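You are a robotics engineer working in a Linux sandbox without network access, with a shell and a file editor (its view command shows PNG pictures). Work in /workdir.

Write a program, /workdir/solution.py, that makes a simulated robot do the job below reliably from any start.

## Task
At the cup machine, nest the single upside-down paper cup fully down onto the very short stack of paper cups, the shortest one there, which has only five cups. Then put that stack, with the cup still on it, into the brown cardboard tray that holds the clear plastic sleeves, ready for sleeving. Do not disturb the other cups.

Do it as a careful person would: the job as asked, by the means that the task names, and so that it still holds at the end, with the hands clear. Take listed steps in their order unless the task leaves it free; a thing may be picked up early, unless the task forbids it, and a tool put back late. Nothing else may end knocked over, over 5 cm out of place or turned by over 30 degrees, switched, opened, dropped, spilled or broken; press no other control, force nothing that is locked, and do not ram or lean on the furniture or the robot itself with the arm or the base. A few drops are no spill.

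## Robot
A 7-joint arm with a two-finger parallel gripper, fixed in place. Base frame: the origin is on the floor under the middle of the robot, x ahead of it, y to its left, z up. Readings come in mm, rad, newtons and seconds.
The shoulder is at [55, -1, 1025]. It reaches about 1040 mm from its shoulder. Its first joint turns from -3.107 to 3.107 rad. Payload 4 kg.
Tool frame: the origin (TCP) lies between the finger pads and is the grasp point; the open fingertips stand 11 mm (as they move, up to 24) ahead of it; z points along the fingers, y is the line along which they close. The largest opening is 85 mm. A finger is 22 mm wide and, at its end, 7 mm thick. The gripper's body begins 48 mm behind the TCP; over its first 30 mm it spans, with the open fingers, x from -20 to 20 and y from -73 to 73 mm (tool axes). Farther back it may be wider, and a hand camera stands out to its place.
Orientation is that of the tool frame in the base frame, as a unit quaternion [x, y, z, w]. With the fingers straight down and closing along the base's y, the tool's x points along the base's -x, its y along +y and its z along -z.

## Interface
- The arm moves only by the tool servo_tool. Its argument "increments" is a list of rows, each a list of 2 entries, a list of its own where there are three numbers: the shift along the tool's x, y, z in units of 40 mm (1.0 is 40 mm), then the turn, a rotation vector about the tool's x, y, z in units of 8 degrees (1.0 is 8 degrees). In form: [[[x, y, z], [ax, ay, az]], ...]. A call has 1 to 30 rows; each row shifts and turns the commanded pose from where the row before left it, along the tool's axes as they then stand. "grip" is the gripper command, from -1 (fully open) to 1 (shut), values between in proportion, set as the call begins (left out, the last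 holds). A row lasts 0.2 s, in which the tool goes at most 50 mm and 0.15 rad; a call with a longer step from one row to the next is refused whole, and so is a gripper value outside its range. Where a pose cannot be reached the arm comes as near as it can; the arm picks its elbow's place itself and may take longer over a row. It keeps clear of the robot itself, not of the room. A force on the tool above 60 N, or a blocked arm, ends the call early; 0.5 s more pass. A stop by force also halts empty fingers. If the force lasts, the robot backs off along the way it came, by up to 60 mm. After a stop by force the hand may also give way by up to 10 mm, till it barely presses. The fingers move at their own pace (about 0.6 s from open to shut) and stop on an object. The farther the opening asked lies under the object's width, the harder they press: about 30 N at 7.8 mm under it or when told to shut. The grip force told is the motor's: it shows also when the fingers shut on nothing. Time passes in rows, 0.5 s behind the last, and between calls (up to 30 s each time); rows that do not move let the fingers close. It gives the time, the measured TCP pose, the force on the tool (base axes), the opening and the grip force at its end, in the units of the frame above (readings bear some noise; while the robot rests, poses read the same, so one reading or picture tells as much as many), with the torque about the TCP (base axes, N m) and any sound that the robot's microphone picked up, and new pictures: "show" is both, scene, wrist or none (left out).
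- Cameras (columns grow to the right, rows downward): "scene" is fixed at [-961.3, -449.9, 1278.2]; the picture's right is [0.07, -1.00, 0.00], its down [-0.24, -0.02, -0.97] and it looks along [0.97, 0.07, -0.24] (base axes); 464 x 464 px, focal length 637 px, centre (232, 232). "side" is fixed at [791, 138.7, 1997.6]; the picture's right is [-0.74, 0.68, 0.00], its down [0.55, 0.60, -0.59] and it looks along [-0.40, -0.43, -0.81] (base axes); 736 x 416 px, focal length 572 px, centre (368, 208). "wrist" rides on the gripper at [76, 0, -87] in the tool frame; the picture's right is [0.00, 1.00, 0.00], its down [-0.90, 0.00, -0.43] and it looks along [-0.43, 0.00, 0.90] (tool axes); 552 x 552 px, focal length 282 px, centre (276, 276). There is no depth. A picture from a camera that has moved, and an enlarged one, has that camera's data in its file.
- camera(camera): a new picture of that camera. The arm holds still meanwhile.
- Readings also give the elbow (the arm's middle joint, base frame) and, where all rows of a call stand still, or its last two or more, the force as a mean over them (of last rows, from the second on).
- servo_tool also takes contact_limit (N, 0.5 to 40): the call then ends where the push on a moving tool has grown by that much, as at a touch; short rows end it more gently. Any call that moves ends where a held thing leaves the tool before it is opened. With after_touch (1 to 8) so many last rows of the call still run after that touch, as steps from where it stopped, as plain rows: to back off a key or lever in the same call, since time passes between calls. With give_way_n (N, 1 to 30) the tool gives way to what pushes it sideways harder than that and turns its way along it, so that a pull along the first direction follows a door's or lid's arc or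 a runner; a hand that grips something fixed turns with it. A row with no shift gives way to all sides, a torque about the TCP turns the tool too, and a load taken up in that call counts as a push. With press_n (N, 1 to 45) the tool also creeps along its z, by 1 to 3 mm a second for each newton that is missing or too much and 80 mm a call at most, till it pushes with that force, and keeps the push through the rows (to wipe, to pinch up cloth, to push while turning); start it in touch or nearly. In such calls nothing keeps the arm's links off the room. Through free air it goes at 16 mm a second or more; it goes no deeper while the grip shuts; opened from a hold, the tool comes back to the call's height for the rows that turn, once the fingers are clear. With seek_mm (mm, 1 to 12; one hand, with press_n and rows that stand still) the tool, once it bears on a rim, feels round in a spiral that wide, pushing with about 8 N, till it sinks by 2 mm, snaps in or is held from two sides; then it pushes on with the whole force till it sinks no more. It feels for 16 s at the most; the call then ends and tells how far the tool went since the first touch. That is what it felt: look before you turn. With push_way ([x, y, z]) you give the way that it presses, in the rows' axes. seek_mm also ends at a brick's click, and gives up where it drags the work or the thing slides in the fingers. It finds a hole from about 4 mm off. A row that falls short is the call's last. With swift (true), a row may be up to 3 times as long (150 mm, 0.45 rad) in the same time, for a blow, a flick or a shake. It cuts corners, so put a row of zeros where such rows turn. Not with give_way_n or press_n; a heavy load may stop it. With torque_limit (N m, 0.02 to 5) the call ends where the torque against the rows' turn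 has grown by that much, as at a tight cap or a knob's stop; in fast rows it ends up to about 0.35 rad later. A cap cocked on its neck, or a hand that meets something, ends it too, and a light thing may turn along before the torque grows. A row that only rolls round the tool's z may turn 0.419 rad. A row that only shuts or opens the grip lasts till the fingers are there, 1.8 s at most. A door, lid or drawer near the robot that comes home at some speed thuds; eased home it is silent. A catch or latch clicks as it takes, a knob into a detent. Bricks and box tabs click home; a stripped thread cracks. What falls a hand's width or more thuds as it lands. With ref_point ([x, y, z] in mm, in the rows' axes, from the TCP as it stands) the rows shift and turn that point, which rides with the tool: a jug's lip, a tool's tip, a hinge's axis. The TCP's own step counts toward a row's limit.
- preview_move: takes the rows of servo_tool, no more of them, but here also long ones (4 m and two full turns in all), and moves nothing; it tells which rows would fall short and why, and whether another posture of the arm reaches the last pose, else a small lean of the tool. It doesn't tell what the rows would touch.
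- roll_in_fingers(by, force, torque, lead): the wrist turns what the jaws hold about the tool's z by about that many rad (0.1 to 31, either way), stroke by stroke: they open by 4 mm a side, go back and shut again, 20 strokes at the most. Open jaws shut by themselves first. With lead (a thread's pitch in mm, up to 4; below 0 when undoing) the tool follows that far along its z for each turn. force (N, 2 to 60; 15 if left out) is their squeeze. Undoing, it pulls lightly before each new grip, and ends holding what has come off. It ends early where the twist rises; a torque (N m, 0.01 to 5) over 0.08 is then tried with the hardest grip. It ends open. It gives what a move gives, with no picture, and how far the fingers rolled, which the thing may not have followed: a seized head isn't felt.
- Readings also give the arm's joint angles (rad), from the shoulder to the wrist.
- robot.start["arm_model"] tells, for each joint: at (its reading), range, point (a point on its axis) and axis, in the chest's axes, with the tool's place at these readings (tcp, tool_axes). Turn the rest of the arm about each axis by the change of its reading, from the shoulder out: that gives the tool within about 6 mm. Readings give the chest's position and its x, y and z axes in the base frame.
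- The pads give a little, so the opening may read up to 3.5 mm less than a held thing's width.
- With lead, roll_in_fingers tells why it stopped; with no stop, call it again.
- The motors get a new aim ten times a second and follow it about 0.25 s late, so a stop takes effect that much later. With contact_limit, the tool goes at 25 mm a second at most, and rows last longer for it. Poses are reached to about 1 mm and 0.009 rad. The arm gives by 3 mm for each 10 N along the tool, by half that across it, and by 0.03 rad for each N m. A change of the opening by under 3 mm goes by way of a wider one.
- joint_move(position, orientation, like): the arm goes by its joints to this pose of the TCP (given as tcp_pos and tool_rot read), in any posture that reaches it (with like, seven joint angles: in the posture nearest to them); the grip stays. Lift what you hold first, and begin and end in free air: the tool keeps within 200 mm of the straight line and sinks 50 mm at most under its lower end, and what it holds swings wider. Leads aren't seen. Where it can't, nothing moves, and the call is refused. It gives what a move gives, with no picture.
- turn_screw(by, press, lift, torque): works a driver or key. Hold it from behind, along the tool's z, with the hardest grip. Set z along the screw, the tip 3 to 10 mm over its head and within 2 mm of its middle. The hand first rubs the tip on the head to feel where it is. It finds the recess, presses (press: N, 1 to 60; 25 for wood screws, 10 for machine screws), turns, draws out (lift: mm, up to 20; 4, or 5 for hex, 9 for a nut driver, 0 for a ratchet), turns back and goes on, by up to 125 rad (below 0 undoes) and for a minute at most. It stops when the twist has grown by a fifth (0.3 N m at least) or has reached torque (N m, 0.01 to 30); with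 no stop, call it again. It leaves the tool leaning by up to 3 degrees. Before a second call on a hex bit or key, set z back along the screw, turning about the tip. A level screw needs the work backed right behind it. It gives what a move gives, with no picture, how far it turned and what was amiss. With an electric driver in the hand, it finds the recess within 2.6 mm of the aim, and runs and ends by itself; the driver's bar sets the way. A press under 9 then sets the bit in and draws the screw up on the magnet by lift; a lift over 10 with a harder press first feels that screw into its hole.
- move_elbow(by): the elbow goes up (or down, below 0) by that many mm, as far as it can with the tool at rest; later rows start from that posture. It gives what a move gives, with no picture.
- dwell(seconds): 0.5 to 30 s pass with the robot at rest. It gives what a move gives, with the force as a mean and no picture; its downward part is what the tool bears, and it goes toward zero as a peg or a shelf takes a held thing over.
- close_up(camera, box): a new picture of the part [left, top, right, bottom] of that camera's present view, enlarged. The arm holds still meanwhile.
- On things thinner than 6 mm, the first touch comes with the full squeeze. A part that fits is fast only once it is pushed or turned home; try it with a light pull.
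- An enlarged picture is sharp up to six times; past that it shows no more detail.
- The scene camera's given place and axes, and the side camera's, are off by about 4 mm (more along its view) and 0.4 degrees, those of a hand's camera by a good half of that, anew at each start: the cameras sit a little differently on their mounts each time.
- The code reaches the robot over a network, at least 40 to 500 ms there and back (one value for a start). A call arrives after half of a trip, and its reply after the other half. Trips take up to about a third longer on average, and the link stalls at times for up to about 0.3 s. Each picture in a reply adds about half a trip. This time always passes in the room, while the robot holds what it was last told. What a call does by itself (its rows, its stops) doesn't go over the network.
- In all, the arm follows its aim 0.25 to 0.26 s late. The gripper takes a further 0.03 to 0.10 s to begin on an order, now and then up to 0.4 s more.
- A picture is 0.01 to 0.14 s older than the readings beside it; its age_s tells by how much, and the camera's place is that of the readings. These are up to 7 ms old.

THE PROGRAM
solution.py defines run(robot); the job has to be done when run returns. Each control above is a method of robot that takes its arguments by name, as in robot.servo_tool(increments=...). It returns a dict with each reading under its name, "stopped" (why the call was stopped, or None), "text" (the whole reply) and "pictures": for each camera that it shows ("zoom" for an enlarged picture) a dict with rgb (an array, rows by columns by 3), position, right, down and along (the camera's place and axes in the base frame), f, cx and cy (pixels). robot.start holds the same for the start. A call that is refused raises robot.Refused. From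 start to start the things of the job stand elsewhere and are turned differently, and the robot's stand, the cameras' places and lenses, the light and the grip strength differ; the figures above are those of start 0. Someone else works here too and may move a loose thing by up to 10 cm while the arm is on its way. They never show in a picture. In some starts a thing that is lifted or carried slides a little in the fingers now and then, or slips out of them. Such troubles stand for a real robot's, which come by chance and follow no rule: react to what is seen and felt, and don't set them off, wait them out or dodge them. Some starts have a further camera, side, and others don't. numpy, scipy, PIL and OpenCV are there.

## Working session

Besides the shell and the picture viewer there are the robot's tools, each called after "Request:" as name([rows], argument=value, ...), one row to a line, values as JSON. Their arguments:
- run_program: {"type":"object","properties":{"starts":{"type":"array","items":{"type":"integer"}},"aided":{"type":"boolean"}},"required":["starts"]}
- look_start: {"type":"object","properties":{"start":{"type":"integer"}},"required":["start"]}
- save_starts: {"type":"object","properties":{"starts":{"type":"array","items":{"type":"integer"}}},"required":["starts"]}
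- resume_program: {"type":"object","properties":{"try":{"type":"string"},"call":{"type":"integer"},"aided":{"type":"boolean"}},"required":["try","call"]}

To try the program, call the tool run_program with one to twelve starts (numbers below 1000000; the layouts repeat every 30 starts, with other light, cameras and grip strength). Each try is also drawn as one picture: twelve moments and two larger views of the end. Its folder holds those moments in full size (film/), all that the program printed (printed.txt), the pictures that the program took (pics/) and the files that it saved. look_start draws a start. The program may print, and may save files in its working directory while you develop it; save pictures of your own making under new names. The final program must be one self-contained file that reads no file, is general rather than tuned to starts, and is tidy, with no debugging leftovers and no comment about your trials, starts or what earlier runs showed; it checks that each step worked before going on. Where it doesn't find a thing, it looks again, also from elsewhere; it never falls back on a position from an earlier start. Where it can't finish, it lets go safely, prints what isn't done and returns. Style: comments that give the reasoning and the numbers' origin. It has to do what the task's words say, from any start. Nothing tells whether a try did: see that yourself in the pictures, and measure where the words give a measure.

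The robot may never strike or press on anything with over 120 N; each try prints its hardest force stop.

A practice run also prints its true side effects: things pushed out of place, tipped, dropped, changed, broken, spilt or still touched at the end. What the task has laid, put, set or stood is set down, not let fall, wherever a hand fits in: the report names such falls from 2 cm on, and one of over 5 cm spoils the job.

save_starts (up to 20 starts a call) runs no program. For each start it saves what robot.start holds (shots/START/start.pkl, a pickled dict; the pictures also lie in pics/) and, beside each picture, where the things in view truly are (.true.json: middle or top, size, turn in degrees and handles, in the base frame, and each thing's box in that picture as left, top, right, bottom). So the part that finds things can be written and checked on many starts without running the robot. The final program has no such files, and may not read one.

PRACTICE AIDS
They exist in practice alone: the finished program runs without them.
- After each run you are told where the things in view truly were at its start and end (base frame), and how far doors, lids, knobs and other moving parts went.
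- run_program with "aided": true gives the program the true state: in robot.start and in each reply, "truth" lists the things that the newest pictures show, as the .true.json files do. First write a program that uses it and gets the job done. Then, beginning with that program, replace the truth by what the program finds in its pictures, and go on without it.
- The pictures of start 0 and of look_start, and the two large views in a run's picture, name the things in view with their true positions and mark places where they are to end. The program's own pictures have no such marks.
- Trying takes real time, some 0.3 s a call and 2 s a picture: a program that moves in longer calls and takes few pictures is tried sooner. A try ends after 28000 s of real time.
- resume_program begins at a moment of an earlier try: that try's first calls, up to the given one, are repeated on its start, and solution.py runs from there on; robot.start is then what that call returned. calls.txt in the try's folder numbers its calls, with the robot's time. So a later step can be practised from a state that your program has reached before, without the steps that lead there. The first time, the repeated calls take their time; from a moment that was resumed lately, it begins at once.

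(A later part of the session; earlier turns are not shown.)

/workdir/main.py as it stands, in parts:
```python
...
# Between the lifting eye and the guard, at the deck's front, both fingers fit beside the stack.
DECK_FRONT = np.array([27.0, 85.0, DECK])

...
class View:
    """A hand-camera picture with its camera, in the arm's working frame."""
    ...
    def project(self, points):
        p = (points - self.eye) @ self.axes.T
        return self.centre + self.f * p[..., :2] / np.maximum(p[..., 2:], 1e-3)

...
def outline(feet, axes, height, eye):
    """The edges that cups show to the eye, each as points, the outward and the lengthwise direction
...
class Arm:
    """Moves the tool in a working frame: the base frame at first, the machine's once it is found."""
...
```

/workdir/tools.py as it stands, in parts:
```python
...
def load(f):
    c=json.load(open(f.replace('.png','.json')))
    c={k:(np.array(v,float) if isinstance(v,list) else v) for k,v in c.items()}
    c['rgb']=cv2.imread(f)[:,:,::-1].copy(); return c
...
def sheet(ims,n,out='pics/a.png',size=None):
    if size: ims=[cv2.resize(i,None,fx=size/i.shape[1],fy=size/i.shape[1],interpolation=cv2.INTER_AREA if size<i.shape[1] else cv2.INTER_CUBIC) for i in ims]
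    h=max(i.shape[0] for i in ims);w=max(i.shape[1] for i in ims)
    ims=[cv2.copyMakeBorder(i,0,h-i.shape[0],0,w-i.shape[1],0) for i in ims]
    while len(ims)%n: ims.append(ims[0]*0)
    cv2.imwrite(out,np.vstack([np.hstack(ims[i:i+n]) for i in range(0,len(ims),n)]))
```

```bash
            rows = int(np.ceil(max(np.linalg.norm(b.at - a.at) / step, np.hypot(turn, lean) / 7, 0.1)))
            dense += [Pose(a.at + (b.at - a.at) * t, a.az + turn * t, a.tilt + lean * t)
                      for t in np.arange(1, rows + 1) / rows]
        return dense

    def move(self, *poses, step=35, **options):
        """Go through the poses; gives the reason if the robot stopped on the way."""
        rows, (at, axes) = [], self.aim
        for pose in self.path(poses, step):
            turn = Rotation.from_matrix(axes.T @ pose.axes).as_rotvec(degrees=True)
            rows.append([((pose.at - at) @ axes / 40).tolist(), (turn / 8).tolist()])
            at, axes = pose.at, pose.axes
        for first in range(0, len(rows), 30):
            self.reply = self.robot.servo_tool(increments=rows[first:first + 30], **options)
            if self.reply["stopped"]:
                self.aim = self.measured()
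                return self.reply["stopped"]
        self.aim = at, axes
        return None

    def go(self, *poses, step=35, **options):
        """A move that has to arrive."""
        stopped = self.move(*poses, step=step, **options)
        if stopped or np.linalg.norm(self.measured()[0] - poses[-1].at) > 12:
            self.aim = self.measured()
            raise Setback(stopped or "the arm fell short")

    def settle(self, pose, **options):
        """Go to a pose and take out what the servo leaves, which can be 2 or 3 mm."""
        self.go(pose, step=20, **options)
        for _ in range(2):
            if np.linalg.norm(self.measured()[0] - pose.at) > 1:
                self.aim = self.measured()
                self.go(pose, **options)

    def grip(self, opening):
        self.asked = opening
        self.reply = self.robot.servo_tool(increments=[STILL] * 2, grip=1 - 2 * opening / 85)

    def look(self):
        """A picture is a little older than its readings, so the arm first comes to rest."""
        self.reply = self.robot.servo_tool(increments=[STILL], show="wrist")
        if not self.reply["pictures"]:
            self.reply = self.robot.camera(camera="wrist")
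        return View(self.reply["pictures"]["wrist"], self)

    def unwind(self, pose):
        """Go to a nearby pose with the elbow up and the wrist joints in mid-range."""
        like = [np.radians(bearing(pose.at - SHOULDER)), 0.2, 0, 1.3, 0, 1.6, 0]
        try:
            self.reply = self.robot.joint_move(position=pose.at.tolist(), like=like,
                                               orientation=Rotation.from_matrix(pose.axes).as_quat().tolist())
        except self.robot.Refused:
            return False
        self.aim = self.measured()
        return True


# ------------------------------------------------------------------------------------------ the job

def camera_pose(x, y, z, az, tilt=-30):
    """The pose that puts the camera at a point; at a tilt of -25 it looks straight down."""
    return Pose(np.array([x, y, z]) - tool_axes(az, tilt) @ CAMERA_ON_HAND, az, tilt)


# Survey poses over the ledge, from its left end to the tray, with the fingers well above the guard.
GUARD_VIEWS = [camera_pose(-140, 330, 1280, 180), camera_pose(-110, 240, 1280, 240),
               camera_pose(-110, 150, 1280, 120)]
LEDGE_VIEWS = [camera_pose(-140, 330, 1280, 180), camera_pose(-100, 130, 1280, 180),
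               camera_pose(-180, -60, 1280, 180), camera_pose(-120, -220, 1280, 180),
               camera_pose(-190, -370, 1280, 180)]
HIGH = 1170.0                                   # the TCP's height in those poses
COMPASS = np.arange(0, 360, 10)


class Job:
    def __init__(self, robot):
        self.arm = Arm(robot)
        self.cup = self.stack = self.tray = self.hold = None
        self.others = []                        # the tall stacks, as obstacles
        self.nested = False

    # Planning

    def obstacles(self, *wanted):
        """All that the hand must keep off: everything but the cups it is after."""
        loose = [cups.obstacle for cups in (self.cup, self.stack)
                 if cups and not any(cups is other for other in wanted)]
        return MACHINE + self.others + loose + ([] if self.tray is None else tray_walls(self.tray))

    def clearest(self, options, obstacles, stages=lambda pose: [pose]):
        """The pose that leaves the open hand the most room in all its stages, or None if each is out
        of reach or within 2 mm of something.  Among equals, the one that needs the least turning."""
        best, lowest = None, np.inf
        hand = hand_points(OPEN)
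        for pose in options:
            if all(map(self.arm.reaches, stages(pose))):
                room = gaps(hand, stages(pose), obstacles)
                cost = (np.maximum(30 - room, 0) ** 2).sum()
                cost += 0.3 * abs(self.arm.twist(pose) - self.arm.twist(self.arm.pose))
                if room.min() > 2 and cost < lowest:
                    best, lowest = pose, cost
        return best

    def grasp_pose(self, cups, hold, foot=None):
        foot = cups.foot if foot is None else foot
        return self.clearest([hold.pose(foot, az) for az in COMPASS], self.obstacles(cups),
                             lambda pose: [pose, pose.backed(30), pose.backed(70)])

    def nest_pose(self, hold):
        seat = self.stack.foot + (NESTED - CUP) * UP
        return self.clearest([hold.pose(seat, az) for az in np.arange(0, 360, 5)], self.obstacles(self.stack),
                             lambda pose: [pose, pose.shifted(25 * UP), pose.shifted(55 * UP)])

    def travel(self, goal):
        """Go to a pose by the lowest route, drawn back from the machine if need be, that keeps 25 mm
        from everything that neither of its ends is nearer to."""
        start, obstacles = self.arm.pose, self.obstacles()
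        points = load_points(self.hold) if self.hold else hand_points(self.arm.asked)
        needed = np.minimum(gaps(points, [start, goal], obstacles), 25) - 1
        lowest = max(start.at[2], goal.at[2])
        routes = [[goal]] + [
            [end._replace(at=np.array([min(end.at[0], back), end.at[1], z])) for end in (start, goal)] + [goal]
            for z in np.arange(lowest, max(lowest, HIGH) + 1, 35) for back in (np.inf, -120, -190)]
        for route in routes:
            if all(map(self.arm.reaches, route[1:-1])) and all(
                    (gaps(points, [pose], obstacles) >= needed).all() for pose in self.arm.path(route, 20)):
                self.arm.go(*route)
                return self.check_hand()
        raise Setback("no clear way for the hand")

    # Looking

    def find_machine(self):
        """Sweep the camera round the robot, at the start pose's radius, until the guard shows."""
        arm = self.arm

        def lookout(direction):
            return Pose(SHOULDER + 380 * heading(direction) + 175 * UP, direction + 180, -45)

        arm.grip(85)
        now = bearing(arm.pose.at - SHOULDER)
        if not arm.unwind(lookout(now)):
            arm.go(lookout(now))
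        for direction in (0, 40, -40, 80, -80, 120, -120, 20, -20, 60, -60):
            arm.go(*map(lookout, np.linspace(now, direction, int(abs(direction - now) / 10) + 2)))
            now = direction
            place, value, _ = find_guard(arm.look())
            if value > 0.45:                    # other yellow things reach about 0.3
                break
        else:
            raise Setback("the machine's yellow guard is nowhere to be seen")
        self.enter_frame(place)
        views = []
        for pose in GUARD_VIEWS:
            arm.go(pose)
            views.append(arm.look())
        place, arm.eye_shift = refine_guard(views)
        self.enter_frame(place)

    def enter_frame(self, guard):
        rot = turn_z(guard[2])
        self.arm.reframe(rot, np.append(guard[:2], 0) - rot @ GUARD_MIDDLE)

    def in_tray(self, point):
        x, y, _ = (point - np.append(self.tray[:2], 0)) @ turn_z(self.tray[2])
        return abs(x) < 115 and -90 < y < 75

    def floor_under(self, point):
        return DECK if point[0] > 0 and point[1] > 0 else SLEEVES if self.in_tray(point) else LEDGE

    def survey(self, shift):
        """Find the tray and all cups afresh.  The single cup and the short stack are told from the
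        other stacks, which are 130 mm high or more, by their height above what they stand on."""
        self.arm.grip(85)
        views = []
        for pose in LEDGE_VIEWS:
            self.travel(pose.shifted(shift))
            views.append(self.arm.look())
        self.tray, value = find_tray(views[-1], np.append(views[-1].eye[:2] + (80, 0), 0), 150)
        if value < 0.3:
            self.tray = None
            raise Setback("the tray is not to be seen")
        self.cup = self.stack = None
        self.others = []
        for top in find_tops(views):
            foot = np.append(top[:2], self.floor_under(top))
            height = top[2] - foot[2]
            if abs(height - CUP) < 10 and not self.cup:
                self.cup = Cups(foot, UP, CUP)
            elif abs(height - STACK) < 11 and not self.stack:
                self.stack = Cups(foot, UP, STACK)
            elif height > CUP / 2:
                self.others.append(bar(top, top, RIM_RADIUS + 3, top[2] + 5))    # they lean a little
        self.nested = self.nested and not self.cup
        if not self.stack or not (self.cup or self.nested):
            raise Setback("the single cup is not to be seen" if self.stack else "the short stack is not to be seen")
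        if self.nested:
            self.stack = self.stack._replace(height=NESTED)

    def look_again(self, view, cups):
        """Where the cups are in this view; someone may have moved them by up to 100 mm."""
        found = find_standing(view, cups, 12) or find_standing(view, cups, 110)
        if not found:
            raise Setback("the cups are no longer where they were")
        return found

    def check_hand(self):
        if self.hold and not self.arm.holding:
            raise Setback("the cups slipped out of the fingers")

    def check_hold(self, view):
        self.check_hand()
        self.hold = find_hold(view, self.hold) or self.hold

    # Handling

    def pick(self, name, holds):
        """Close the fingers on self.cup or self.stack, with the first of the holds that has room."""
        self.arm.grip(OPEN)
        for _ in range(4):
            cups = getattr(self, name)
            for hold in holds:
                pose = self.grasp_pose(cups, hold)
                if pose:
                    break
            else:
                raise Setback(f"no room for the fingers at the {name}")
            self.travel(pose.backed(70))
            seen = self.look_again(self.arm.look(), cups)
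            setattr(self, name, seen)
            if np.linalg.norm(seen.foot - cups.foot) < 6:
                break
        else:
            raise Setback(f"the {name} does not stay in place")
        pose = hold.pose(np.append(seen.foot[:2], cups.foot[2]), pose.az)
        self.arm.settle(pose.backed(45))
        self.arm.settle(pose, contact_limit=5)
        # The squeeze is about 4 N for each mm under the width, but grippers differ: a weak one is
        # sent on to its limit, which it reaches 8 mm under.
        self.arm.grip(hold.width - 5.5)
        if self.arm.holding and self.arm.reply["gripper_force"] < 20:
            self.arm.grip(hold.width - 9)
        if not self.arm.holding or abs(self.arm.reply["opening"] - hold.width) > 3.5:
            raise Setback(f"the fingers missed the {name}")
        self.hold = hold
        setattr(self, name, None)

    def lower(self, foot, az, force):
        """Lower the held cups toward foot until they touch; gives where their foot came to rest."""
        touched = self.arm.move(self.hold.pose(foot - 10 * UP, az), step=5, contact_limit=force)
        self.check_hand()
        if not touched:
            raise Setback("nothing was felt under the cups")
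        at, axes = self.arm.measured()
        return at + axes @ self.hold.foot

    def release(self):
        self.hold = None
        self.arm.grip(OPEN)
        self.arm.go(self.arm.pose.backed(70), step=20)

    def nest(self):
        arm = self.arm
        self.pick("cup", [hold for hold in CUP_HOLDS if self.nest_pose(hold)])
        arm.go(arm.pose.shifted(60 * UP))
        for _ in range(4):
            # From beside the stack, one picture shows both it and the held cup, so what is left of
            # the camera's error drops out of the step from one to the other.
            seated = self.nest_pose(self.hold)
            beside = seated and self.clearest(
                [seated.shifted(55 * UP + side * seated.axes[:, 1]) for side in (55, -55)], self.obstacles())
            if not beside:
                raise Setback("no room for the hand at the stack")
            self.travel(beside)
            view = arm.look()
            self.check_hold(view)
            before, self.stack = self.stack, self.look_again(view, self.stack)
            if np.linalg.norm(self.stack.foot - before.foot) > 10:
                continue
            seat = self.stack.foot + (NESTED - CUP) * UP
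            arm.settle(self.hold.pose(self.stack.foot + (STACK + 7) * UP, seated.az))
            if abs(self.lower(seat, seated.az, 6)[2] - seat[2]) < 3:
                break
            arm.go(self.hold.pose(self.stack.foot + (STACK + 10) * UP, seated.az), step=10)
        else:
            raise Setback("the cup does not go fully down on the stack")
        self.stack = Cups(np.append(self.stack.foot[:2], before.foot[2]), UP, NESTED)
        self.nested = True
        self.draw_forward()
        self.release()

    def draw_forward(self):
        """With the fingers still on its top cup, slide the stack to where it can be gripped low."""
        stack = self.stack
        if stack.foot[2] != DECK or stack.foot[0] > 70:
            return
        start = self.arm.pose.shifted(1.5 * UP)         # takes the pressure off the deck
        self.arm.go(start, start.shifted(DECK_FRONT - stack.foot), step=5)
        self.stack = stack._replace(foot=DECK_FRONT)

    def deliver(self):
        arm = self.arm
        self.pick("stack", STACK_HOLDS)
        arm.go(arm.pose.shifted(12 * UP), step=10)
        arm.go(arm.pose.backed(50))
        for _ in range(3):
            spot = np.append(self.tray[:2], SLEEVES) + 10 * heading(self.tray[2])
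            pose = self.clearest([self.hold.pose(spot, az) for az in COMPASS], self.obstacles(),
                                 lambda pose: [pose, pose.backed(70), pose.shifted(150 * UP)])
            if not pose:
                raise Setback("no room for the hand in the tray")
            self.travel(pose.shifted(150 * UP))
            view = arm.look()
            self.check_hold(view)
            tray, value = find_tray(view, self.tray, 110)
            if value < 0.15:
                raise Setback("the tray is no longer where it was")
            moved, self.tray = np.hypot(*(tray - self.tray)[:2]), tray
            if moved < 15:
                break
        arm.go(self.hold.pose(spot + 30 * UP, pose.az))
        foot = self.lower(spot, pose.az, 3)
        if abs(foot[2] - SLEEVES) > 15:
            raise Setback("the stack met something above the sleeves")
        self.release()
        self.stack = self.look_again(arm.look(), Cups(foot, UP, NESTED))
        if not self.in_tray(self.stack.foot):
            raise Setback("the stack is not in the tray")

    def free_hand(self):
        """After a setback: put down what is held, and rise clear."""
        self.hold = None
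        self.arm.move(self.arm.pose)
        self.arm.grip(OPEN)
        self.arm.move(self.arm.pose.backed(60))

    def work(self):
        self.find_machine()
        for attempt in range(6):
            try:
                self.survey(attempt % 2 * np.array([-30.0, 25.0, 0.0]))
                if not self.nested:
                    self.nest()
                if not self.in_tray(self.stack.foot):
                    self.deliver()
                self.travel(LEDGE_VIEWS[3])
                return
            except Setback as why:
                print("Setback:", why)
                self.free_hand()
        raise Setback("too many setbacks")


def run(robot):
    job = Job(robot)
    try:
        job.work()
        print("Done: the cup is nested on the short stack, and the stack stands in the tray.")
    except Setback as why:
        print("Not done:", "the stack is not in the tray" if job.nested else "the cup is not nested", f"({why}).")
E
cat > dev.py <<'E'


# ===== dev wrapper =====
import pickle as _pk, builtins as _b, time as _t, traceback as _tb
_LOG=open('log.txt','w'); _V=[]; _S={}
def _w(*a):
    _LOG.write(' '.join(map(str,a))+'\n'); _LOG.flush()
def print(*a):
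    _w('PRINT',*a); _b.print(*a)
def _f(x):
    if isinstance(x,(Cups,Hold,Pose)): return type(x).__name__+'('+','.join(_f(v) for v in x)+')'
    if isinstance(x,np.ndarray): return '['+' '.join('%.1f'%v for v in x.ravel())+']' if x.size<8 else '..'
    if isinstance(x,(float,np.floating)): return '%.2f'%x
    if isinstance(x,(tuple,list)): return '('+','.join(_f(v) for v in x)+')' if len(x)<8 else '<%d>'%len(x)
    if isinstance(x,(str,int,bool)) or x is None: return str(x)[:70]
    return '_'
def _truth(arm):
    s=''
    if 'R' not in _S: return s
    for t in arm.reply.get('truth') or []:
        c=(np.array(t['centre'])-_S['o'])@_S['R']
        k=None
        if t['name']=='paper cup stack' and max(t['size'])<100: k='st'
        if t['name']=='top cup' and (43<c[1]<350 or c[1]<-300 or c[2]<820): k='cup'
        if k: s+=f" | {k} {_f(c)} t{t['tilt']}"
    return s
def _wrapf(name):
    f=globals()[name]
    def g(*a,**k):
        t=_t.process_time(); r=f(*a,**k); _w('   ',name,_f(r),'%.1fs'%(_t.process_time()-t)); return r
    globals()[name]=g
for _n in ('find_guard','refine_guard','find_tray','find_tops','fit_outline','find_lying'):
    if _n in globals(): _wrapf(_n)
def _wrapm(cls,name,before):
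    f=getattr(cls,name)
    def g(s,*a,**k):
        if before: _w('==',name,*[_f(x) for x in a])
        r=f(s,*a,**k)
        if cls is Arm:
            q=s.reply
            _w('  ',name,_f(s.measured()[0]),'az%.0f t%.0f'%(s.pose.az%360,s.pose.tilt),'op',q['opening'],q['gripper_force'],'T',q['time'],(q['stopped'] or '')[:70],('#%d'%len(_V)+_truth(s)) if name=='look' else '')
            if name=='look':
                _V.append(dict(pic=dict(q['pictures']['wrist']),tcp_pos=q['tcp_pos'],tool_rot=q['tool_rot'],rot=s.rot,origin=s.origin,eye_shift=s.eye_shift,truth=q.get('truth'),S=dict(_S),hold=tuple(_S['job'].hold or ())))
                _V[-1]['S'].pop('job')
        return r
    setattr(cls,name,g)
for _n in ('move','grip','look','unwind'): _wrapm(Arm,_n,False)
for _n in ('find_machine','survey','pick','nest','draw_forward','deliver','free_hand','release','lower','stand_up','set_aside'):
    if hasattr(Job,_n): _wrapm(Job,_n,True)
_init=Job.__init__
def _i(s,robot): _init(s,robot); _S['job']=s
Job.__init__=_i
_run=run
def run(robot):
    tr=[t for t in robot.start.get('truth') or [] if t['name']=='cardboard tray']
    if tr:
        _S['R']=turn_z(tr[0]['yaw']+90); _S['o']=np.array(tr[0]['centre'])*[1,1,0]+_S['R']@[97,387,0]
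    try:
        _run(robot)
    except BaseException:
        _w(_tb.format_exc()); raise
    finally:
        a=_S['job'].arm
        if tr: _w('frame error at stack',_f((a.origin+a.rot@[40,85,0]-_S['o'])@_S['R']-[40,85,0]),'yaw %.2f'%bearing((_S['R'].T@a.rot)[:,0]))
        _w('FRAME',_f(a.origin),'%.2f'%bearing(a.rot[:,0]),_f(a.eye_shift))
        _pk.dump(_V,open('views.pkl','wb'))
E
cat > mk.sh <<'E'
#!/bin/sh
cd /workdir && cat main.py dev.py $1 > solution.py && python -m py_compile solution.py
E
chmod +x mk.sh; ./mk.sh; python - <<'E'
import main as m, numpy as np
print(m.hold_at(20,38,0,50,45).axis, [-np.sin(np.radians(20)),0,-np.cos(np.radians(20))], m.CUP_HOLDS[0].foot, len(m.hand_points(60)))
h=m.hand_points(60)
for hold in m.STACK_HOLDS:
  for foot in ([27,85,935],[27,83,935],[25,84,935]):
    for az in ((170,175,180,185,190) if hold.tilt<0 else (90,)):
        p=hold.pose(np.array(foot,float),az)
        print(foot,az,m.gaps(h,[p,p.backed(30)],m.MACHINE)[:8].round(1))
E
```

```text
[-0.34202014  0.         -0.93969262] [np.float64(-0.3420201433256687), 0, np.float64(-0.9396926207859084)] [12.99676545  0.         35.70831959] 630
[27, 85, 935] 170 [190.4   5.4   0.    2.4  35.9  39.6   6.8   6.2]
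[27, 85, 935] 175 [190.4   5.4   0.    2.4  40.1  42.6   6.    5.3]
[27, 85, 935] 180 [190.4   5.4   4.5   2.4  44.8  40.4   5.5   4.8]
[27, 85, 935] 185 [190.4   5.4   6.2   2.4  49.9  37.2   5.3   3.4]
[27, 85, 935] 190 [190.4   5.4   7.    2.4  51.7  34.2   3.9   2.4]
[27, 83, 935] 170 [190.4   5.4   0.    2.4  37.3  38.8   5.    4.5]
[27, 83, 935] 175 [190.4   5.4   0.    2.4  41.4  41.7   4.2   3.6]
[27, 83, 935] 180 [190.4   5.4   4.5   2.4  46.   40.4   3.7   3. ]
[27, 83, 935] 185 [190.4   5.4   8.2   2.4  51.   37.2   3.5   3.2]
[27, 83, 935] 190 [190.4   5.4   8.9   2.4  53.6  34.2   2.1   1.7]
[25, 84, 935] 170 [190.4   5.4   0.    2.4  38.   41.    6.9   6.4]
[25, 84, 935] 175 [190.4   5.4   1.1   2.4  42.3  43.9   6.1   5.5]
[25, 84, 935] 180 [190.4   5.4   6.5   2.4  47.1  42.4   5.6   4.9]
[25, 84, 935] 185 [190.4   5.4   7.2   2.4  52.2  39.2   5.4   4.9]
[25, 84, 935] 190 [190.4   5.4   8.7   3.3  53.4  36.2   4.    2.4]
[27, 85, 935] 90 [194.5   9.5  32.5  21.6  65.7  14.5  15.1  12.4]
[27, 83, 935] 90 [194.5   9.5  34.5  23.2  67.7  14.5  13.5  10.5]
[25, 84, 935] 90 [194.5   9.5  33.5  22.4  66.9  16.2  14.5  11. ]
```

```bash
cd /workdir && sed -i 's/DECK_FRONT = np.array(\[27.0, 85.0, DECK\])/DECK_FRONT = np.array([26.0, 85.0, DECK])/' main.py && ./mk.sh && echo ok
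```

```text
ok
```

Request:
run_program(starts=[4,19], aided=true)

```text
start 4: the program ran to its end; ended at 267 s after 104 calls; force stops 0; side effects: none; picture: runs/009_start4/film.png
truly, at the start (base frame, mm): paper cup stack middle [513.0, -404.0, 970.0], turned 39.0 degrees; cardboard tray middle [93.0, -648.0, 784.0], turned -135.0 degrees; top cup middle [224.0, -470.0, 859.0], turned 134.0 degrees; top cup middle [206.0, -518.0, 859.0], turned 174.0 degrees; paper cup stack middle [224.0, -470.0, 815.0], turned 134.0 degrees; top cup middle [288.0, -389.0, 876.0], turned -105.0 degrees; paper cup stack middle [205.0, -518.0, 815.0], turned 174.0 degrees; top cup middle [301.0, -507.0, 918.0], turned -80.0 degrees; top cup middle [301.0, -446.0, 880.0], turned -135.0 degrees
truly, at the end (base frame, mm): paper cup stack middle [95.0, -668.0, 797.0], turned 47.0 degrees; cardboard tray middle [93.0, -648.0, 784.0], turned -135.0 degrees; top cup middle [271.0, -637.0, 968.0], turned 119.0 degrees; cup shell stack middle [240.0, -746.0, 1180.0], turned -135.0 degrees; top cup middle [301.0, -507.0, 918.0], turned -80.0 degrees; top cup middle [318.0, -659.0, 989.0], turned 88.0 degrees; top cup middle [363.0, -524.0, 939.0], turned 15.0 degrees; paper cup stack middle [271.0, -637.0, 916.0], turned 119.0 degrees; top cup middle [410.0, -546.0, 977.0], turned -168.0 degrees; top cup middle [206.0, -518.0, 859.0], turned 174.0 degrees; top cup middle [415.0, -597.0, 993.0], turned 92.0 degrees; paper cup stack middle [318.0, -659.0, 937.0], turned 88.0 degrees; top cup middle [224.0, -470.0, 859.0], turned 134.0 degrees; top cup middle [301.0, -446.0, 880.0], turned -135.0 degrees; paper cup stack middle [301.0, -508.0, 865.0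], turned -80.0 degrees; top cup middle [415.0, -649.0, 1002.0], turned -147.0 degrees
truly, parts that move: deck stop button slides from 0 (shut) to 3 (open) mm: -0 at the start, -0 to -0 on the way, -0 at the end; deck start button slides from 0 (shut) to 3 (open) mm: -0 at the start, -0 to -0 on the way, -0 at the end
Setback: stopped in row 7: the held thing left the tool; the commanded pose is now the measured one
Setback: the cups are no longer where they were
Done: the cup is nested on the short stack, and the stack stands in the tray.

start 19: the program ran to its end; ended at 242 s after 99 calls; force stops 0; side effects: deck stack/cap was dropped, not set down; picture: runs/009_start19/film.png
truly, at the start (base frame, mm): paper cup stack middle [460.0, 568.0, 970.0], turned -109.0 degrees; cardboard tray middle [683.0, 129.0, 784.0], turned -45.0 degrees; top cup middle [424.0, 323.0, 876.0], turned -15.0 degrees; top cup middle [385.0, 360.0, 872.0], turned 151.0 degrees; top cup middle [543.0, 336.0, 918.0], turned 10.0 degrees; top cup middle [481.0, 336.0, 880.0], turned -45.0 degrees; top cup middle [559.0, 398.0, 939.0], turned 105.0 degrees; top cup middle [505.0, 259.0, 859.0], turned -136.0 degrees; top cup middle [581.0, 445.0, 977.0], turned -78.0 degrees; top cup middle [511.0, 379.0, 880.0], turned -135.0 degrees; paper cup stack middle [423.0, 325.0, 823.0], turned -15.0 degrees; paper cup stack middle [543.0, 336.0, 865.0], turned 10.0 degrees; paper cup stack middle [384.0, 361.0, 821.0], turned 151.0 degrees; top cup middle [553.0, 242.0, 859.0], turned -96.0 degrees; paper cup stack middle [560.0, 398.0, 886.0], turned 105.0 degrees; paper cup stack middle [481.0, 338.0, 825.0], turned -45.0 degrees
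truly, at the end (base frame, mm): paper cup stack middle [460.0, 568.0, 970.0], turned -109.0 degrees; cardboard tray middle [683.0, 129.0, 784.0], turned -45.0 degrees; top cup middle [158.0, 709.0, 947.0], turned 175.0 degrees; top cup middle [40.0, 752.0, 956.0], turned -16.0 degrees; paper cup stack middle [158.0, 710.0, 895.0], turned 175.0 degrees; paper cup stack middle [40.0, 752.0, 903.0], turned -16.0 degrees; top cup middle [-43.0, 658.0, 876.0], turned -70.0 degrees; top cup middle [-110.0, 576.0, 876.0], turned 156.0 degrees; counted cup stack middle [-43.0, 658.0, 823.0], turned -70.0 degrees; paper cup stack middle [157.0, 710.0, 809.0], turned 175.0 degrees; top cup middle [-177.0, 502.0, 876.0], turned -45.0 degrees; counted cup stack middle [-110.0, 576.0, 823.0], turned 156.0 degrees; top cup middle [385.0, 360.0, 872.0], turned 151.0 degrees; top cup middle [289.0, 475.0, 775.0], turned -137.0 degrees; paper cup stack middle [39.0, 753.0, 813.0], turned -16.0 degrees; deck stop button middle [486.0, 598.0, 955.0], slid to -0.0 (shut 0.0, open 3.0)
truly, parts that move: main switch turns from 0 (shut) to 90 (open) degrees: 90 at the start, 90 to 90 on the way, 90 at the end; green start button slides from 0 (shut) to 4 (open) mm: -0 at the start, -0 to -0 on the way, -0 at the end; deck stop button slides from 0 (shut) to 3 (open) mm: -0 at the start, -0 to -0 on the way, -0 at the end; deck start button slides from 0 (shut) to 3 (open) mm: -0 at the start, -0 to -0 on the way, -0 at the end; red stop button slides from 0 (shut) to 4 (open) mm: -0 at the start, -0 to -0 on the way, -0 at the end
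Setback: the arm fell short
Setback: the arm fell short
Setback: the arm fell short
Setback: the arm fell short
Setback: the arm fell short
Setback: the arm fell short
Not done: the cup is not nested (too many setbacks).
```

```bash
cd /workdir && cut -c1-190 runs/009_start4/log.txt | head -150
```

```text
== find_machine
   grip [-64.1 -370.8 1117.0] az0 t0 op 85.4 0.0 T 1.1  
   unwind [-64.1 -370.8 1117.0] az0 t0 op 85.4 0.0 T 1.1  
   move [-60.4 -360.1 1200.9] az72 t-45 op 85.4 0.0 T 4.7  
   move [440.9 4.4 1201.1] az180 t-45 op 85.4 0.0 T 10.2  
   look [440.9 3.8 1201.0] az180 t-45 op 85.4 0.0 T 11.1  #0 | st [27.5 82.5 970.0] t0
    find_guard ([610.9 -325.9 -44.3],0.40,..) 0.6s
   move [348.6 244.6 1202.9] az220 t-45 op 85.4 0.1 T 14.9  
   look [349.0 244.1 1202.8] az220 t-45 op 85.4 0.0 T 15.8  #1 | st [27.5 82.5 970.0] t0
    find_guard (None,0,None) 0.0s
   move [351.3 -244.3 1199.4] az140 t-45 op 85.4 0.1 T 20.6  
   look [351.6 -243.8 1199.5] az140 t-45 op 85.4 0.0 T 21.5  #2 | st [27.5 82.5 970.0] t0
    find_guard ([609.5 -326.5 -45.0],0.64,..) 0.6s
   move [-163.3 329.8 1164.2] az180 t-30 op 85.4 0.1 T 24.7  
   look [-163.1 330.0 1164.2] az180 t-30 op 85.4 0.0 T 25.7  #3 | st [27.5 82.5 970.0] t0 | cup [-111.1 156.1 775.0] t0
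   move [-121.8 220.2 1166.4] az240 t-30 op 85.4 0.0 T 28.4  
   look [-121.8 220.2 1166.3] az240 t-30 op 85.4 0.0 T 29.3  #4 | st [27.5 82.5 970.0] t0 | cup [-111.1 156.1 775.0] t0
   move [-121.9 170.2 1165.5] az120 t-30 op 85.4 0.1 T 33.9  
   look [-121.9 169.9 1165.8] az120 t-30 op 85.4 0.0 T 34.8  #5 | st [27.5 82.5 970.0] t0 | cup [-111.1 156.1 775.0] t0
    find_guard ([45.5 209.6 0.4],0.72,..) 0.5s
    find_guard ([46.1 208.1 -0.3],0.75,..) 0.2s
    find_guard ([47.5 208.5 -0.1],0.72,..) 0.5s
    refine_guard ([47.4 208.1 0.2],[2.4 0.6 -0.6]) 2.3s
== survey [-0.0 0.0 0.0]
   grip [-124.4 169.4 1165.8] az120 t-30 op 85.4 0.0 T 38.4  
   move [-163.1 329.9 1165.2] az180 t-30 op 85.4 0.1 T 41.0  
   look [-162.8 329.3 1165.2] az180 t-30 op 85.4 0.0 T 42.0  #6 | st [27.5 82.5 970.0] t0 | cup [-111.1 156.1 775.0] t0
   move [-123.1 127.8 1165.4] az180 t-30 op 85.4 0.1 T 44.1  
   look [-123.1 128.2 1165.5] az180 t-30 op 85.4 0.1 T 45.0  #7 | st [27.5 82.5 970.0] t0
   move [-203.5 -59.3 1164.0] az180 t-30 op 85.4 0.1 T 47.1  
   look [-203.4 -59.1 1164.2] az180 t-30 op 85.4 0.0 T 48.1  #8 | st [27.5 82.5 970.0] t0
   move [-139.3 -220.1 1166.1] az180 t-30 op 85.4 0.0 T 50.1  
   look [-139.7 -219.7 1166.1] az180 t-30 op 85.4 0.2 T 51.1  #9 | st [27.5 82.5 970.0] t0
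   move [-211.2 -369.8 1164.9] az180 t-30 op 85.4 0.0 T 53.0  
   look [-211.1 -369.5 1164.7] az180 t-30 op 85.4 0.0 T 54.0  #10 | st [27.5 82.5 970.0] t0
    find_tray ([-95.2 -396.4 0.5],0.62) 0.8s
    find_tops <20> 22.7s
== nest
== pick cup (Hold([13.0 0.0 35.7],20,50.00,45.50),Hold([-20.6 0.0 32.3],-40,50.00,45.50))
   grip [-211.1 -369.5 1164.7] az180 t-30 op 60.0 0.0 T 79.2  
   move [-104.5 179.3 856.0] az260 t20 op 60.0 0.0 T 86.0  
   look [-104.3 179.4 856.4] az260 t20 op 60.4 0.0 T 87.0  #11 | st [27.5 82.5 970.0] t0 | cup [-111.1 156.1 775.0] t0
    fit_outline ([-110.1 157.4 750.7],0.81) 0.1s
   move [-107.5 173.9 830.5] az260 t20 op 60.4 0.1 T 88.4  
   move [-107.3 172.2 830.7] az260 t20 op 59.9 0.2 T 89.3  
   move [-110.2 157.5 788.1] az260 t20 op 59.9 0.0 T 91.9  
   grip [-110.2 157.8 788.4] az260 t20 op 45.2 14.8 T 93.3  
   grip [-110.2 157.8 788.4] az260 t20 op 45.2 27.4 T 94.6  
   move [-109.4 154.4 847.0] az260 t20 op 45.2 26.3 T 95.8  
   move [-116.4 154.4 1031.5] az260 t19 op 36.5 0.2 T 98.1 stopped in row 7: the held thing left the tool; the commanded pose is  
PRINT Setback: stopped in row 7: the held thing left the tool; the commanded pose is now the measured one
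== free_hand
   move [-115.8 154.8 1029.3] az260 t19 op 36.5 0.0 T 99.1  
   grip [-116.0 154.8 1029.1] az260 t19 op 60.3 0.1 T 100.4  
   move [-112.2 174.0 1084.4] az260 t19 op 60.3 0.0 T 101.6  
== survey [-30.0 25.0 0.0]
   grip [-112.4 174.3 1084.8] az260 t19 op 85.0 0.0 T 102.9  
   move [-191.2 356.0 1164.2] az180 t-30 op 85.0 0.0 T 106.5  
   look [-191.2 356.3 1164.2] az180 t-30 op 85.0 0.1 T 107.5  #12 | st [27.5 82.5 970.0] t0 | cup [-112.6 154.6 775.0] t0
   move [-153.9 158.0 1165.3] az180 t-30 op 85.0 0.0 T 109.8  
   look [-153.9 157.9 1165.3] az180 t-30 op 85.0 0.0 T 110.7  #13 | st [27.5 82.5 970.0] t0 | cup [-112.6 154.6 775.0] t0
   move [-232.8 -34.6 1166.3] az180 t-30 op 85.0 0.0 T 112.8  
   look [-232.7 -34.8 1166.4] az180 t-30 op 85.0 0.1 T 113.8  #14 | st [27.5 82.5 970.0] t0
   move [-171.8 -194.4 1164.2] az180 t-30 op 85.0 0.0 T 115.8  
   look [-172.3 -194.5 1164.0] az180 t-30 op 85.0 0.1 T 116.8  #15 | st [27.5 82.5 970.0] t0
   move [-242.3 -345.9 1163.2] az180 t-30 op 85.0 0.0 T 118.7  
   look [-242.3 -345.5 1163.1] az180 t-30 op 85.0 0.1 T 119.7  #16 | st [27.5 82.5 970.0] t0
    find_tray ([-95.1 -396.2 0.5],0.62) 1.0s
    find_tops <18> 22.8s
== nest
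== pick cup (Hold([13.0 0.0 35.7],20,50.00,45.50),Hold([-20.6 0.0 32.3],-40,50.00,45.50))
   grip [-242.2 -345.4 1163.2] az180 t-30 op 60.5 0.0 T 145.3  
   move [-108.0 176.9 852.5] az260 t20 op 60.5 0.1 T 151.8  
   look [-109.0 176.8 852.7] az260 t20 op 60.5 0.1 T 152.8  #17 | st [27.5 82.5 970.0] t0 | cup [-112.6 154.6 775.0] t0
    fit_outline ([-111.9 155.9 750.8],0.81) 0.0s
   move [-111.2 168.9 828.0] az260 t20 op 60.5 0.1 T 154.1  
   move [-108.7 171.3 829.8] az260 t20 op 60.5 0.1 T 155.1  
   move [-110.0 157.0 787.6] az260 t20 op 60.5 0.0 T 157.7  
   move [-111.4 157.3 788.8] az260 t20 op 60.5 0.1 T 158.6  
   move [-112.8 155.7 787.8] az260 t20 op 60.5 0.1 T 159.5  
   grip [-112.6 155.7 788.1] az260 t20 op 45.7 17.7 T 160.9  
   grip [-112.6 155.7 788.1] az260 t20 op 45.7 35.0 T 162.2  
   move [-113.4 155.9 847.3] az260 t20 op 45.7 35.0 T 163.4  
   move [-24.3 70.5 1053.1] az100 t20 op 45.7 35.0 T 171.6  
   look [-24.3 70.2 1053.5] az100 t20 op 45.7 34.5 T 172.5  #18 | st [27.5 82.5 970.0] t0 | cup [-25.6 70.5 1041.0] t2
    fit_outline ([11.4 0.2 34.7 17.4],0.62) 0.4s
    fit_outline ([28.2 82.6 935.7],0.77) 0.1s
   move [28.9 82.2 1048.4] az100 t17 op 45.7 34.4 T 174.5  
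   move [28.5 82.8 1050.6] az100 t17 op 45.7 34.0 T 175.4  
== lower [28.2 82.6 960.7] _ 6
   move [27.7 83.6 998.3] az100 t17 op 45.7 34.9 T 178.9 stopped in row 13: the force on the tool changed by as much as was ask 
== draw_forward
   move [25.9 86.0 998.8] az100 t17 op 45.7 34.7 T 180.0  
== release
   grip [25.8 85.8 999.5] az100 t17 op 60.5 0.1 T 181.4  
   move [29.0 65.7 1065.2] az100 t17 op 60.5 0.0 T 182.9  
== deliver
== pick stack (Hold([-14.8 0.0 24.7],-45,75.00,50),Hold([11.3 0.0 31.0],20,75.00,50))
   grip [29.0 65.8 1065.5] az100 t17 op 60.5 0.1 T 184.1  
   move [-30.9 85.9 1011.8] az180 t-45 op 60.5 0.0 T 188.6  
   look [-30.8 85.3 1012.1] az180 t-45 op 60.5 0.1 T 189.6  #19 | st [24.6 83.9 970.0] t0 | cup [24.6 83.9 985.0] t0
    fit_outline ([25.4 85.6 936.6],0.72) 0.0s
   move [-13.6 86.0 993.9] az180 t-45 op 60.5 0.0 T 191.0  
   move [-13.0 85.8 995.0] az180 t-45 op 60.5 0.1 T 192.0  
   move [19.4 86.0 965.4] az180 t-45 op 60.5 0.0 T 194.6  
   move [18.0 85.6 961.8] az180 t-45 op 60.5 0.2 T 195.5  
   move [18.6 84.4 962.7] az180 t-45 op 60.5 0.0 T 196.5  
   grip [18.3 84.5 963.0] az180 t-45 op 50.0 17.9 T 197.8  
   grip [18.3 84.5 963.1] az180 t-45 op 50.0 34.7 T 199.0  
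   move [17.6 85.4 975.4] az180 t-45 op 50.0 34.8 T 200.2  
   move [-18.1 85.3 1011.1] az180 t-45 op 50.0 34.6 T 201.5  
   move [-90.9 -399.2 938.4] az190 t-45 op 50.0 34.1 T 207.9  
   look [-90.5 -398.7 938.6] az190 t-45 op 50.0 34.3 T 208.8  #20 | st [-85.0 -399.0 946.0] t3 | cup [-86.4 -399.0 961.0] t3
    fit_outline ([-18.4 -1.2 23.2 -46.1],0.69) 0.3s
    find_tray ([-98.1 -394.0 0.5],0.33) 0.3s
   move [-88.1 -399.0 819.9] az190 t-46 op 50.0 34.1 T 211.3  
== lower [-85.1 -396.1 761.0] _ 3
   move [-87.7 -398.8 790.2] az190 t-46 op 50.0 33.6 T 213.6 stopped in row 8: the force on the tool changed by as much as was aske 
== release
   grip [-87.8 -398.9 790.0] az190 t-46 op 59.8 0.1 T 214.9  
   move [-136.5 -407.6 836.8] az190 t-46 op 59.8 0.0 T 216.5  
   look [-136.3 -407.6 836.8] az190 t-46 op 59.8 0.1 T 217.4  #21 | st [-81.4 -399.7 797.0] t1 | cup [-81.4 -399.7 812.0] t1
    fit_outline ([-83.4 -390.9 763.0],0.22) 0.1s
    fit_outline ([-56.1 -385.9 756.8],0.35) 0.4s
PRINT Setback: the cups are no longer where they were
== free_hand
   move [-136.3 -407.6 836.8] az190 t-46 op 59.8 0.0 T 219.0  
   grip [-136.3 -407.6 836.8] az190 t-46 op 59.8 0.1 T 220.2  
   move [-178.7 -414.8 878.0] az190 t-46 op 59.8 0.1 T 221.3  
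== survey [-0.0 0.0 0.0]
   grip [-178.7 -415.3 877.9] az190 t-46 op 84.8 0.1 T 222.7  
   move [-163.7 330.0 1167.6] az180 t-30 op 84.8 0.0 T 228.2  
   look [-163.9 329.6 1167.7] az180 t-30 op 84.8 0.1 T 229.2  #22 | st [-81.4 -399.7 797.0] t1
   move [-123.2 128.7 1163.7] az180 t-30 op 84.8 0.1 T 231.3  
   look [-123.2 129.2 1164.0] az180 t-30 op 84.8 0.1 T 232.3  #23 | st [-81.4 -399.7 797.0] t1
   move [-203.0 -60.5 1165.2] az180 t-30 op 84.8 0.0 T 234.4  
   look [-203.1 -59.8 1165.3] az180 t-30 op 84.8 0.0 T 235.4  #24 | st [-81.4 -399.7 797.0] t1
   move [-143.0 -219.5 1168.4] az180 t-30 op 84.8 0.1 T 238.1  
   look [-143.0 -219.5 1168.6] az180 t-30 op 84.8 0.1 T 239.8  #25 | st [-81.4 -399.7 797.0] t1
   move [-212.6 -370.6 1167.3] az180 t-30 op 84.8 0.1 T 241.9  
   look [-212.6 -370.7 1167.2] az180 t-30 op 84.8 0.1 T 242.8  #26 | st [-81.4 -399.7 797.0] t1 | cup [-81.4 -399.7 812.0] t1
    find_tray ([-95.2 -396.5 0.5],0.66) 0.8s
    find_tops <19> 21.3s
   move [-141.0 -219.5 1166.8] az180 t-30 op 84.8 0.0 T 266.9  
PRINT Done: the cup is nested on the short stack, and the stack stands in the tray.
frame error at stack [-1.3 -0.3 0.0] yaw 0.21
FRAME [434.2 -442.6 0.0] -44.79 [2.4 0.6 -0.6]
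```

```bash
cd /workdir && cut -c1-190 runs/009_start19/log.txt | sed -n '1,14p;28,56p'; tail -2 runs/009_start19/log.txt
```

```text
== find_machine
   grip [370.7 272.1 1160.6] az0 t0 op 85.3 0.0 T 1.0  
   unwind [345.8 250.4 1199.8] az221 t-45 op 85.3 0.0 T 7.4  
   move [438.8 -0.8 1201.7] az180 t-45 op 85.3 0.0 T 10.2  
   look [439.0 -0.4 1201.7] az180 t-45 op 85.3 0.1 T 11.0  #0 | st [55.7 81.1 970.0] t0
    find_guard ([470.7 -65.6 -42.9],0.29,..) 0.8s
   move [349.5 244.4 1201.2] az220 t-45 op 85.3 0.1 T 14.7  
   look [349.9 244.1 1200.9] az220 t-45 op 85.3 0.1 T 15.5  #1 | st [55.7 81.1 970.0] t0
    find_guard ([366.1 648.9 45.5],0.38,..) 0.9s
   move [348.1 -244.5 1200.9] az140 t-45 op 85.3 0.1 T 21.0  
   look [348.5 -244.3 1200.8] az140 t-45 op 85.3 0.1 T 21.8  #2 | st [55.7 81.1 970.0] t0
    find_guard ([411.6 -224.0 -42.1],0.43,..) 1.4s
   move [128.1 375.9 1200.1] az260 t-45 op 85.3 0.1 T 29.4  
   look [128.6 375.4 1200.2] az260 t-45 op 85.3 0.0 T 30.2  #3 | st [55.7 81.1 970.0] t0
   move [-160.9 330.2 1168.4] az180 t-30 op 85.3 0.1 T 51.2  
   look [-161.0 330.7 1168.2] az180 t-30 op 85.3 0.1 T 52.0  #7 | st [55.7 81.1 970.0] t0 | cup [-111.1 154.6 775.0] t0
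   move [-122.5 130.8 1168.1] az180 t-30 op 85.3 0.1 T 53.9  
   look [-122.2 131.8 1168.2] az180 t-30 op 85.3 0.1 T 54.7  #8 | st [55.7 81.1 970.0] t0
   move [-200.4 -62.2 1169.6] az180 t-30 op 85.3 0.1 T 56.7  
   look [-199.9 -61.5 1169.3] az180 t-30 op 85.3 0.1 T 57.6  #9 | st [55.7 81.1 970.0] t0
   move [-138.6 -219.5 1164.6] az180 t-30 op 85.3 0.1 T 60.0  
   look [-139.1 -221.3 1164.7] az180 t-30 op 85.3 0.0 T 61.6  #10 | st [55.7 81.1 970.0] t0
   move [-209.5 -371.8 1166.9] az180 t-30 op 85.3 0.1 T 63.3  
   look [-209.6 -371.9 1166.8] az180 t-30 op 85.3 0.1 T 64.1  #11 | st [55.7 81.1 970.0] t0
    find_tray ([-90.5 -395.6 0.5],0.66) 1.0s
    find_tops <20> 22.4s
== nest
== pick cup (Hold([13.0 0.0 35.7],20,50.00,45.50),Hold([-20.6 0.0 32.3],-40,50.00,45.50))
   grip [-209.6 -371.9 1166.8] az180 t-30 op 59.8 0.0 T 89.1  
   move [-105.5 182.1 856.0] az270 t20 op 59.8 0.1 T 95.7  
   look [-105.9 182.3 856.5] az270 t20 op 59.8 0.1 T 96.5  #12 | st [55.7 81.1 970.0] t0 | cup [-111.1 154.6 775.0] t0
    fit_outline ([-109.4 156.2 751.0],0.81) 0.0s
   move [-107.4 170.2 830.8] az270 t20 op 59.8 0.1 T 97.7  
   move [-109.0 172.0 830.3] az270 t20 op 59.8 0.1 T 98.5  
   move [-109.2 155.4 789.2] az270 t20 op 59.8 0.0 T 100.9  
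   move [-108.4 157.3 788.0] az270 t20 op 59.8 0.0 T 101.7  
   move [-109.7 156.4 787.6] az270 t20 op 59.8 0.0 T 102.5  
   grip [-109.8 156.6 787.6] az270 t20 op 46.1 23.3 T 103.7  
   move [-110.0 159.0 846.3] az270 t20 op 46.1 23.3 T 104.7  
   move [-118.9 145.6 1055.5] az65 t20 op 46.1 22.4 T 109.2  
PRINT Setback: the arm fell short
== free_hand
   move [-118.8 144.5 1055.4] az219 t19 op 46.1 23.0 T 110.0  
frame error at stack [-2.0 -2.1 0.0] yaw -0.07
FRAME [477.9 468.3 0.0] 44.93 [0.8 -1.0 -1.1]
```

```bash
cd /workdir
cat > dv.py <<'E'
import pickle,numpy as np,cv2,types,importlib
import main as m
from tools import sheet
from scipy.spatial.transform import Rotation
def raw(run): return pickle.load(open(f'runs/{run}/views.pkl','rb'))
def view(e,frame=None):
    f=frame or e
    a=m.Arm(types.SimpleNamespace(start=e)); a.rot,a.origin,a.eye_shift=f['rot'],f['origin'],f['eye_shift']
    return m.View(e['pic'],a)
def views(run): return [view(e) for e in raw(run)]
def bgr(v): return v.rgb[:,:,::-1].astype(np.uint8).copy()
def draw(v,foot,axis,h,im=None):
    im=bgr(v) if im is None else im
    for pts,out,along,seen,br in m.outline(np.array(foot,float)[None],np.array(axis,float)[None],np.reshape(h,(-1,1,1)),v.eye):
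        if np.all(seen):
            for u,w in v.project(pts)[0]: cv2.circle(im,(int(round(u)),int(round(w))),1,(0,255,0),-1)
    return im
E
sed -n '1,3p;36,44p' runs/009_start19/calls.txt | cut -c1-300; python -c "
from dv import *
A=views('009_start19');B=views('009_start4')
sheet([bgr(A[0]),bgr(A[1]),bgr(A[2]),bgr(A[5]),bgr(B[18]),draw(B[19],[25.4,85.6,936.6],m.UP,75),bgr(B[20]),draw(B[21],[-81.4,-399.7,761.5],m.UP,75)],4,size=500)"
```

```text
1 1.0 s servo_tool
2 7.4 s joint_move
3 10.2 s servo_tool
36 103.7 s servo_tool
37 104.7 s servo_tool
38 108.4 s servo_tool
39 109.2 s servo_tool
40 110.0 s servo_tool
41 111.2 s servo_tool
42 112.4 s servo_tool
43 113.6 s servo_tool
44 116.0 s servo_tool
```

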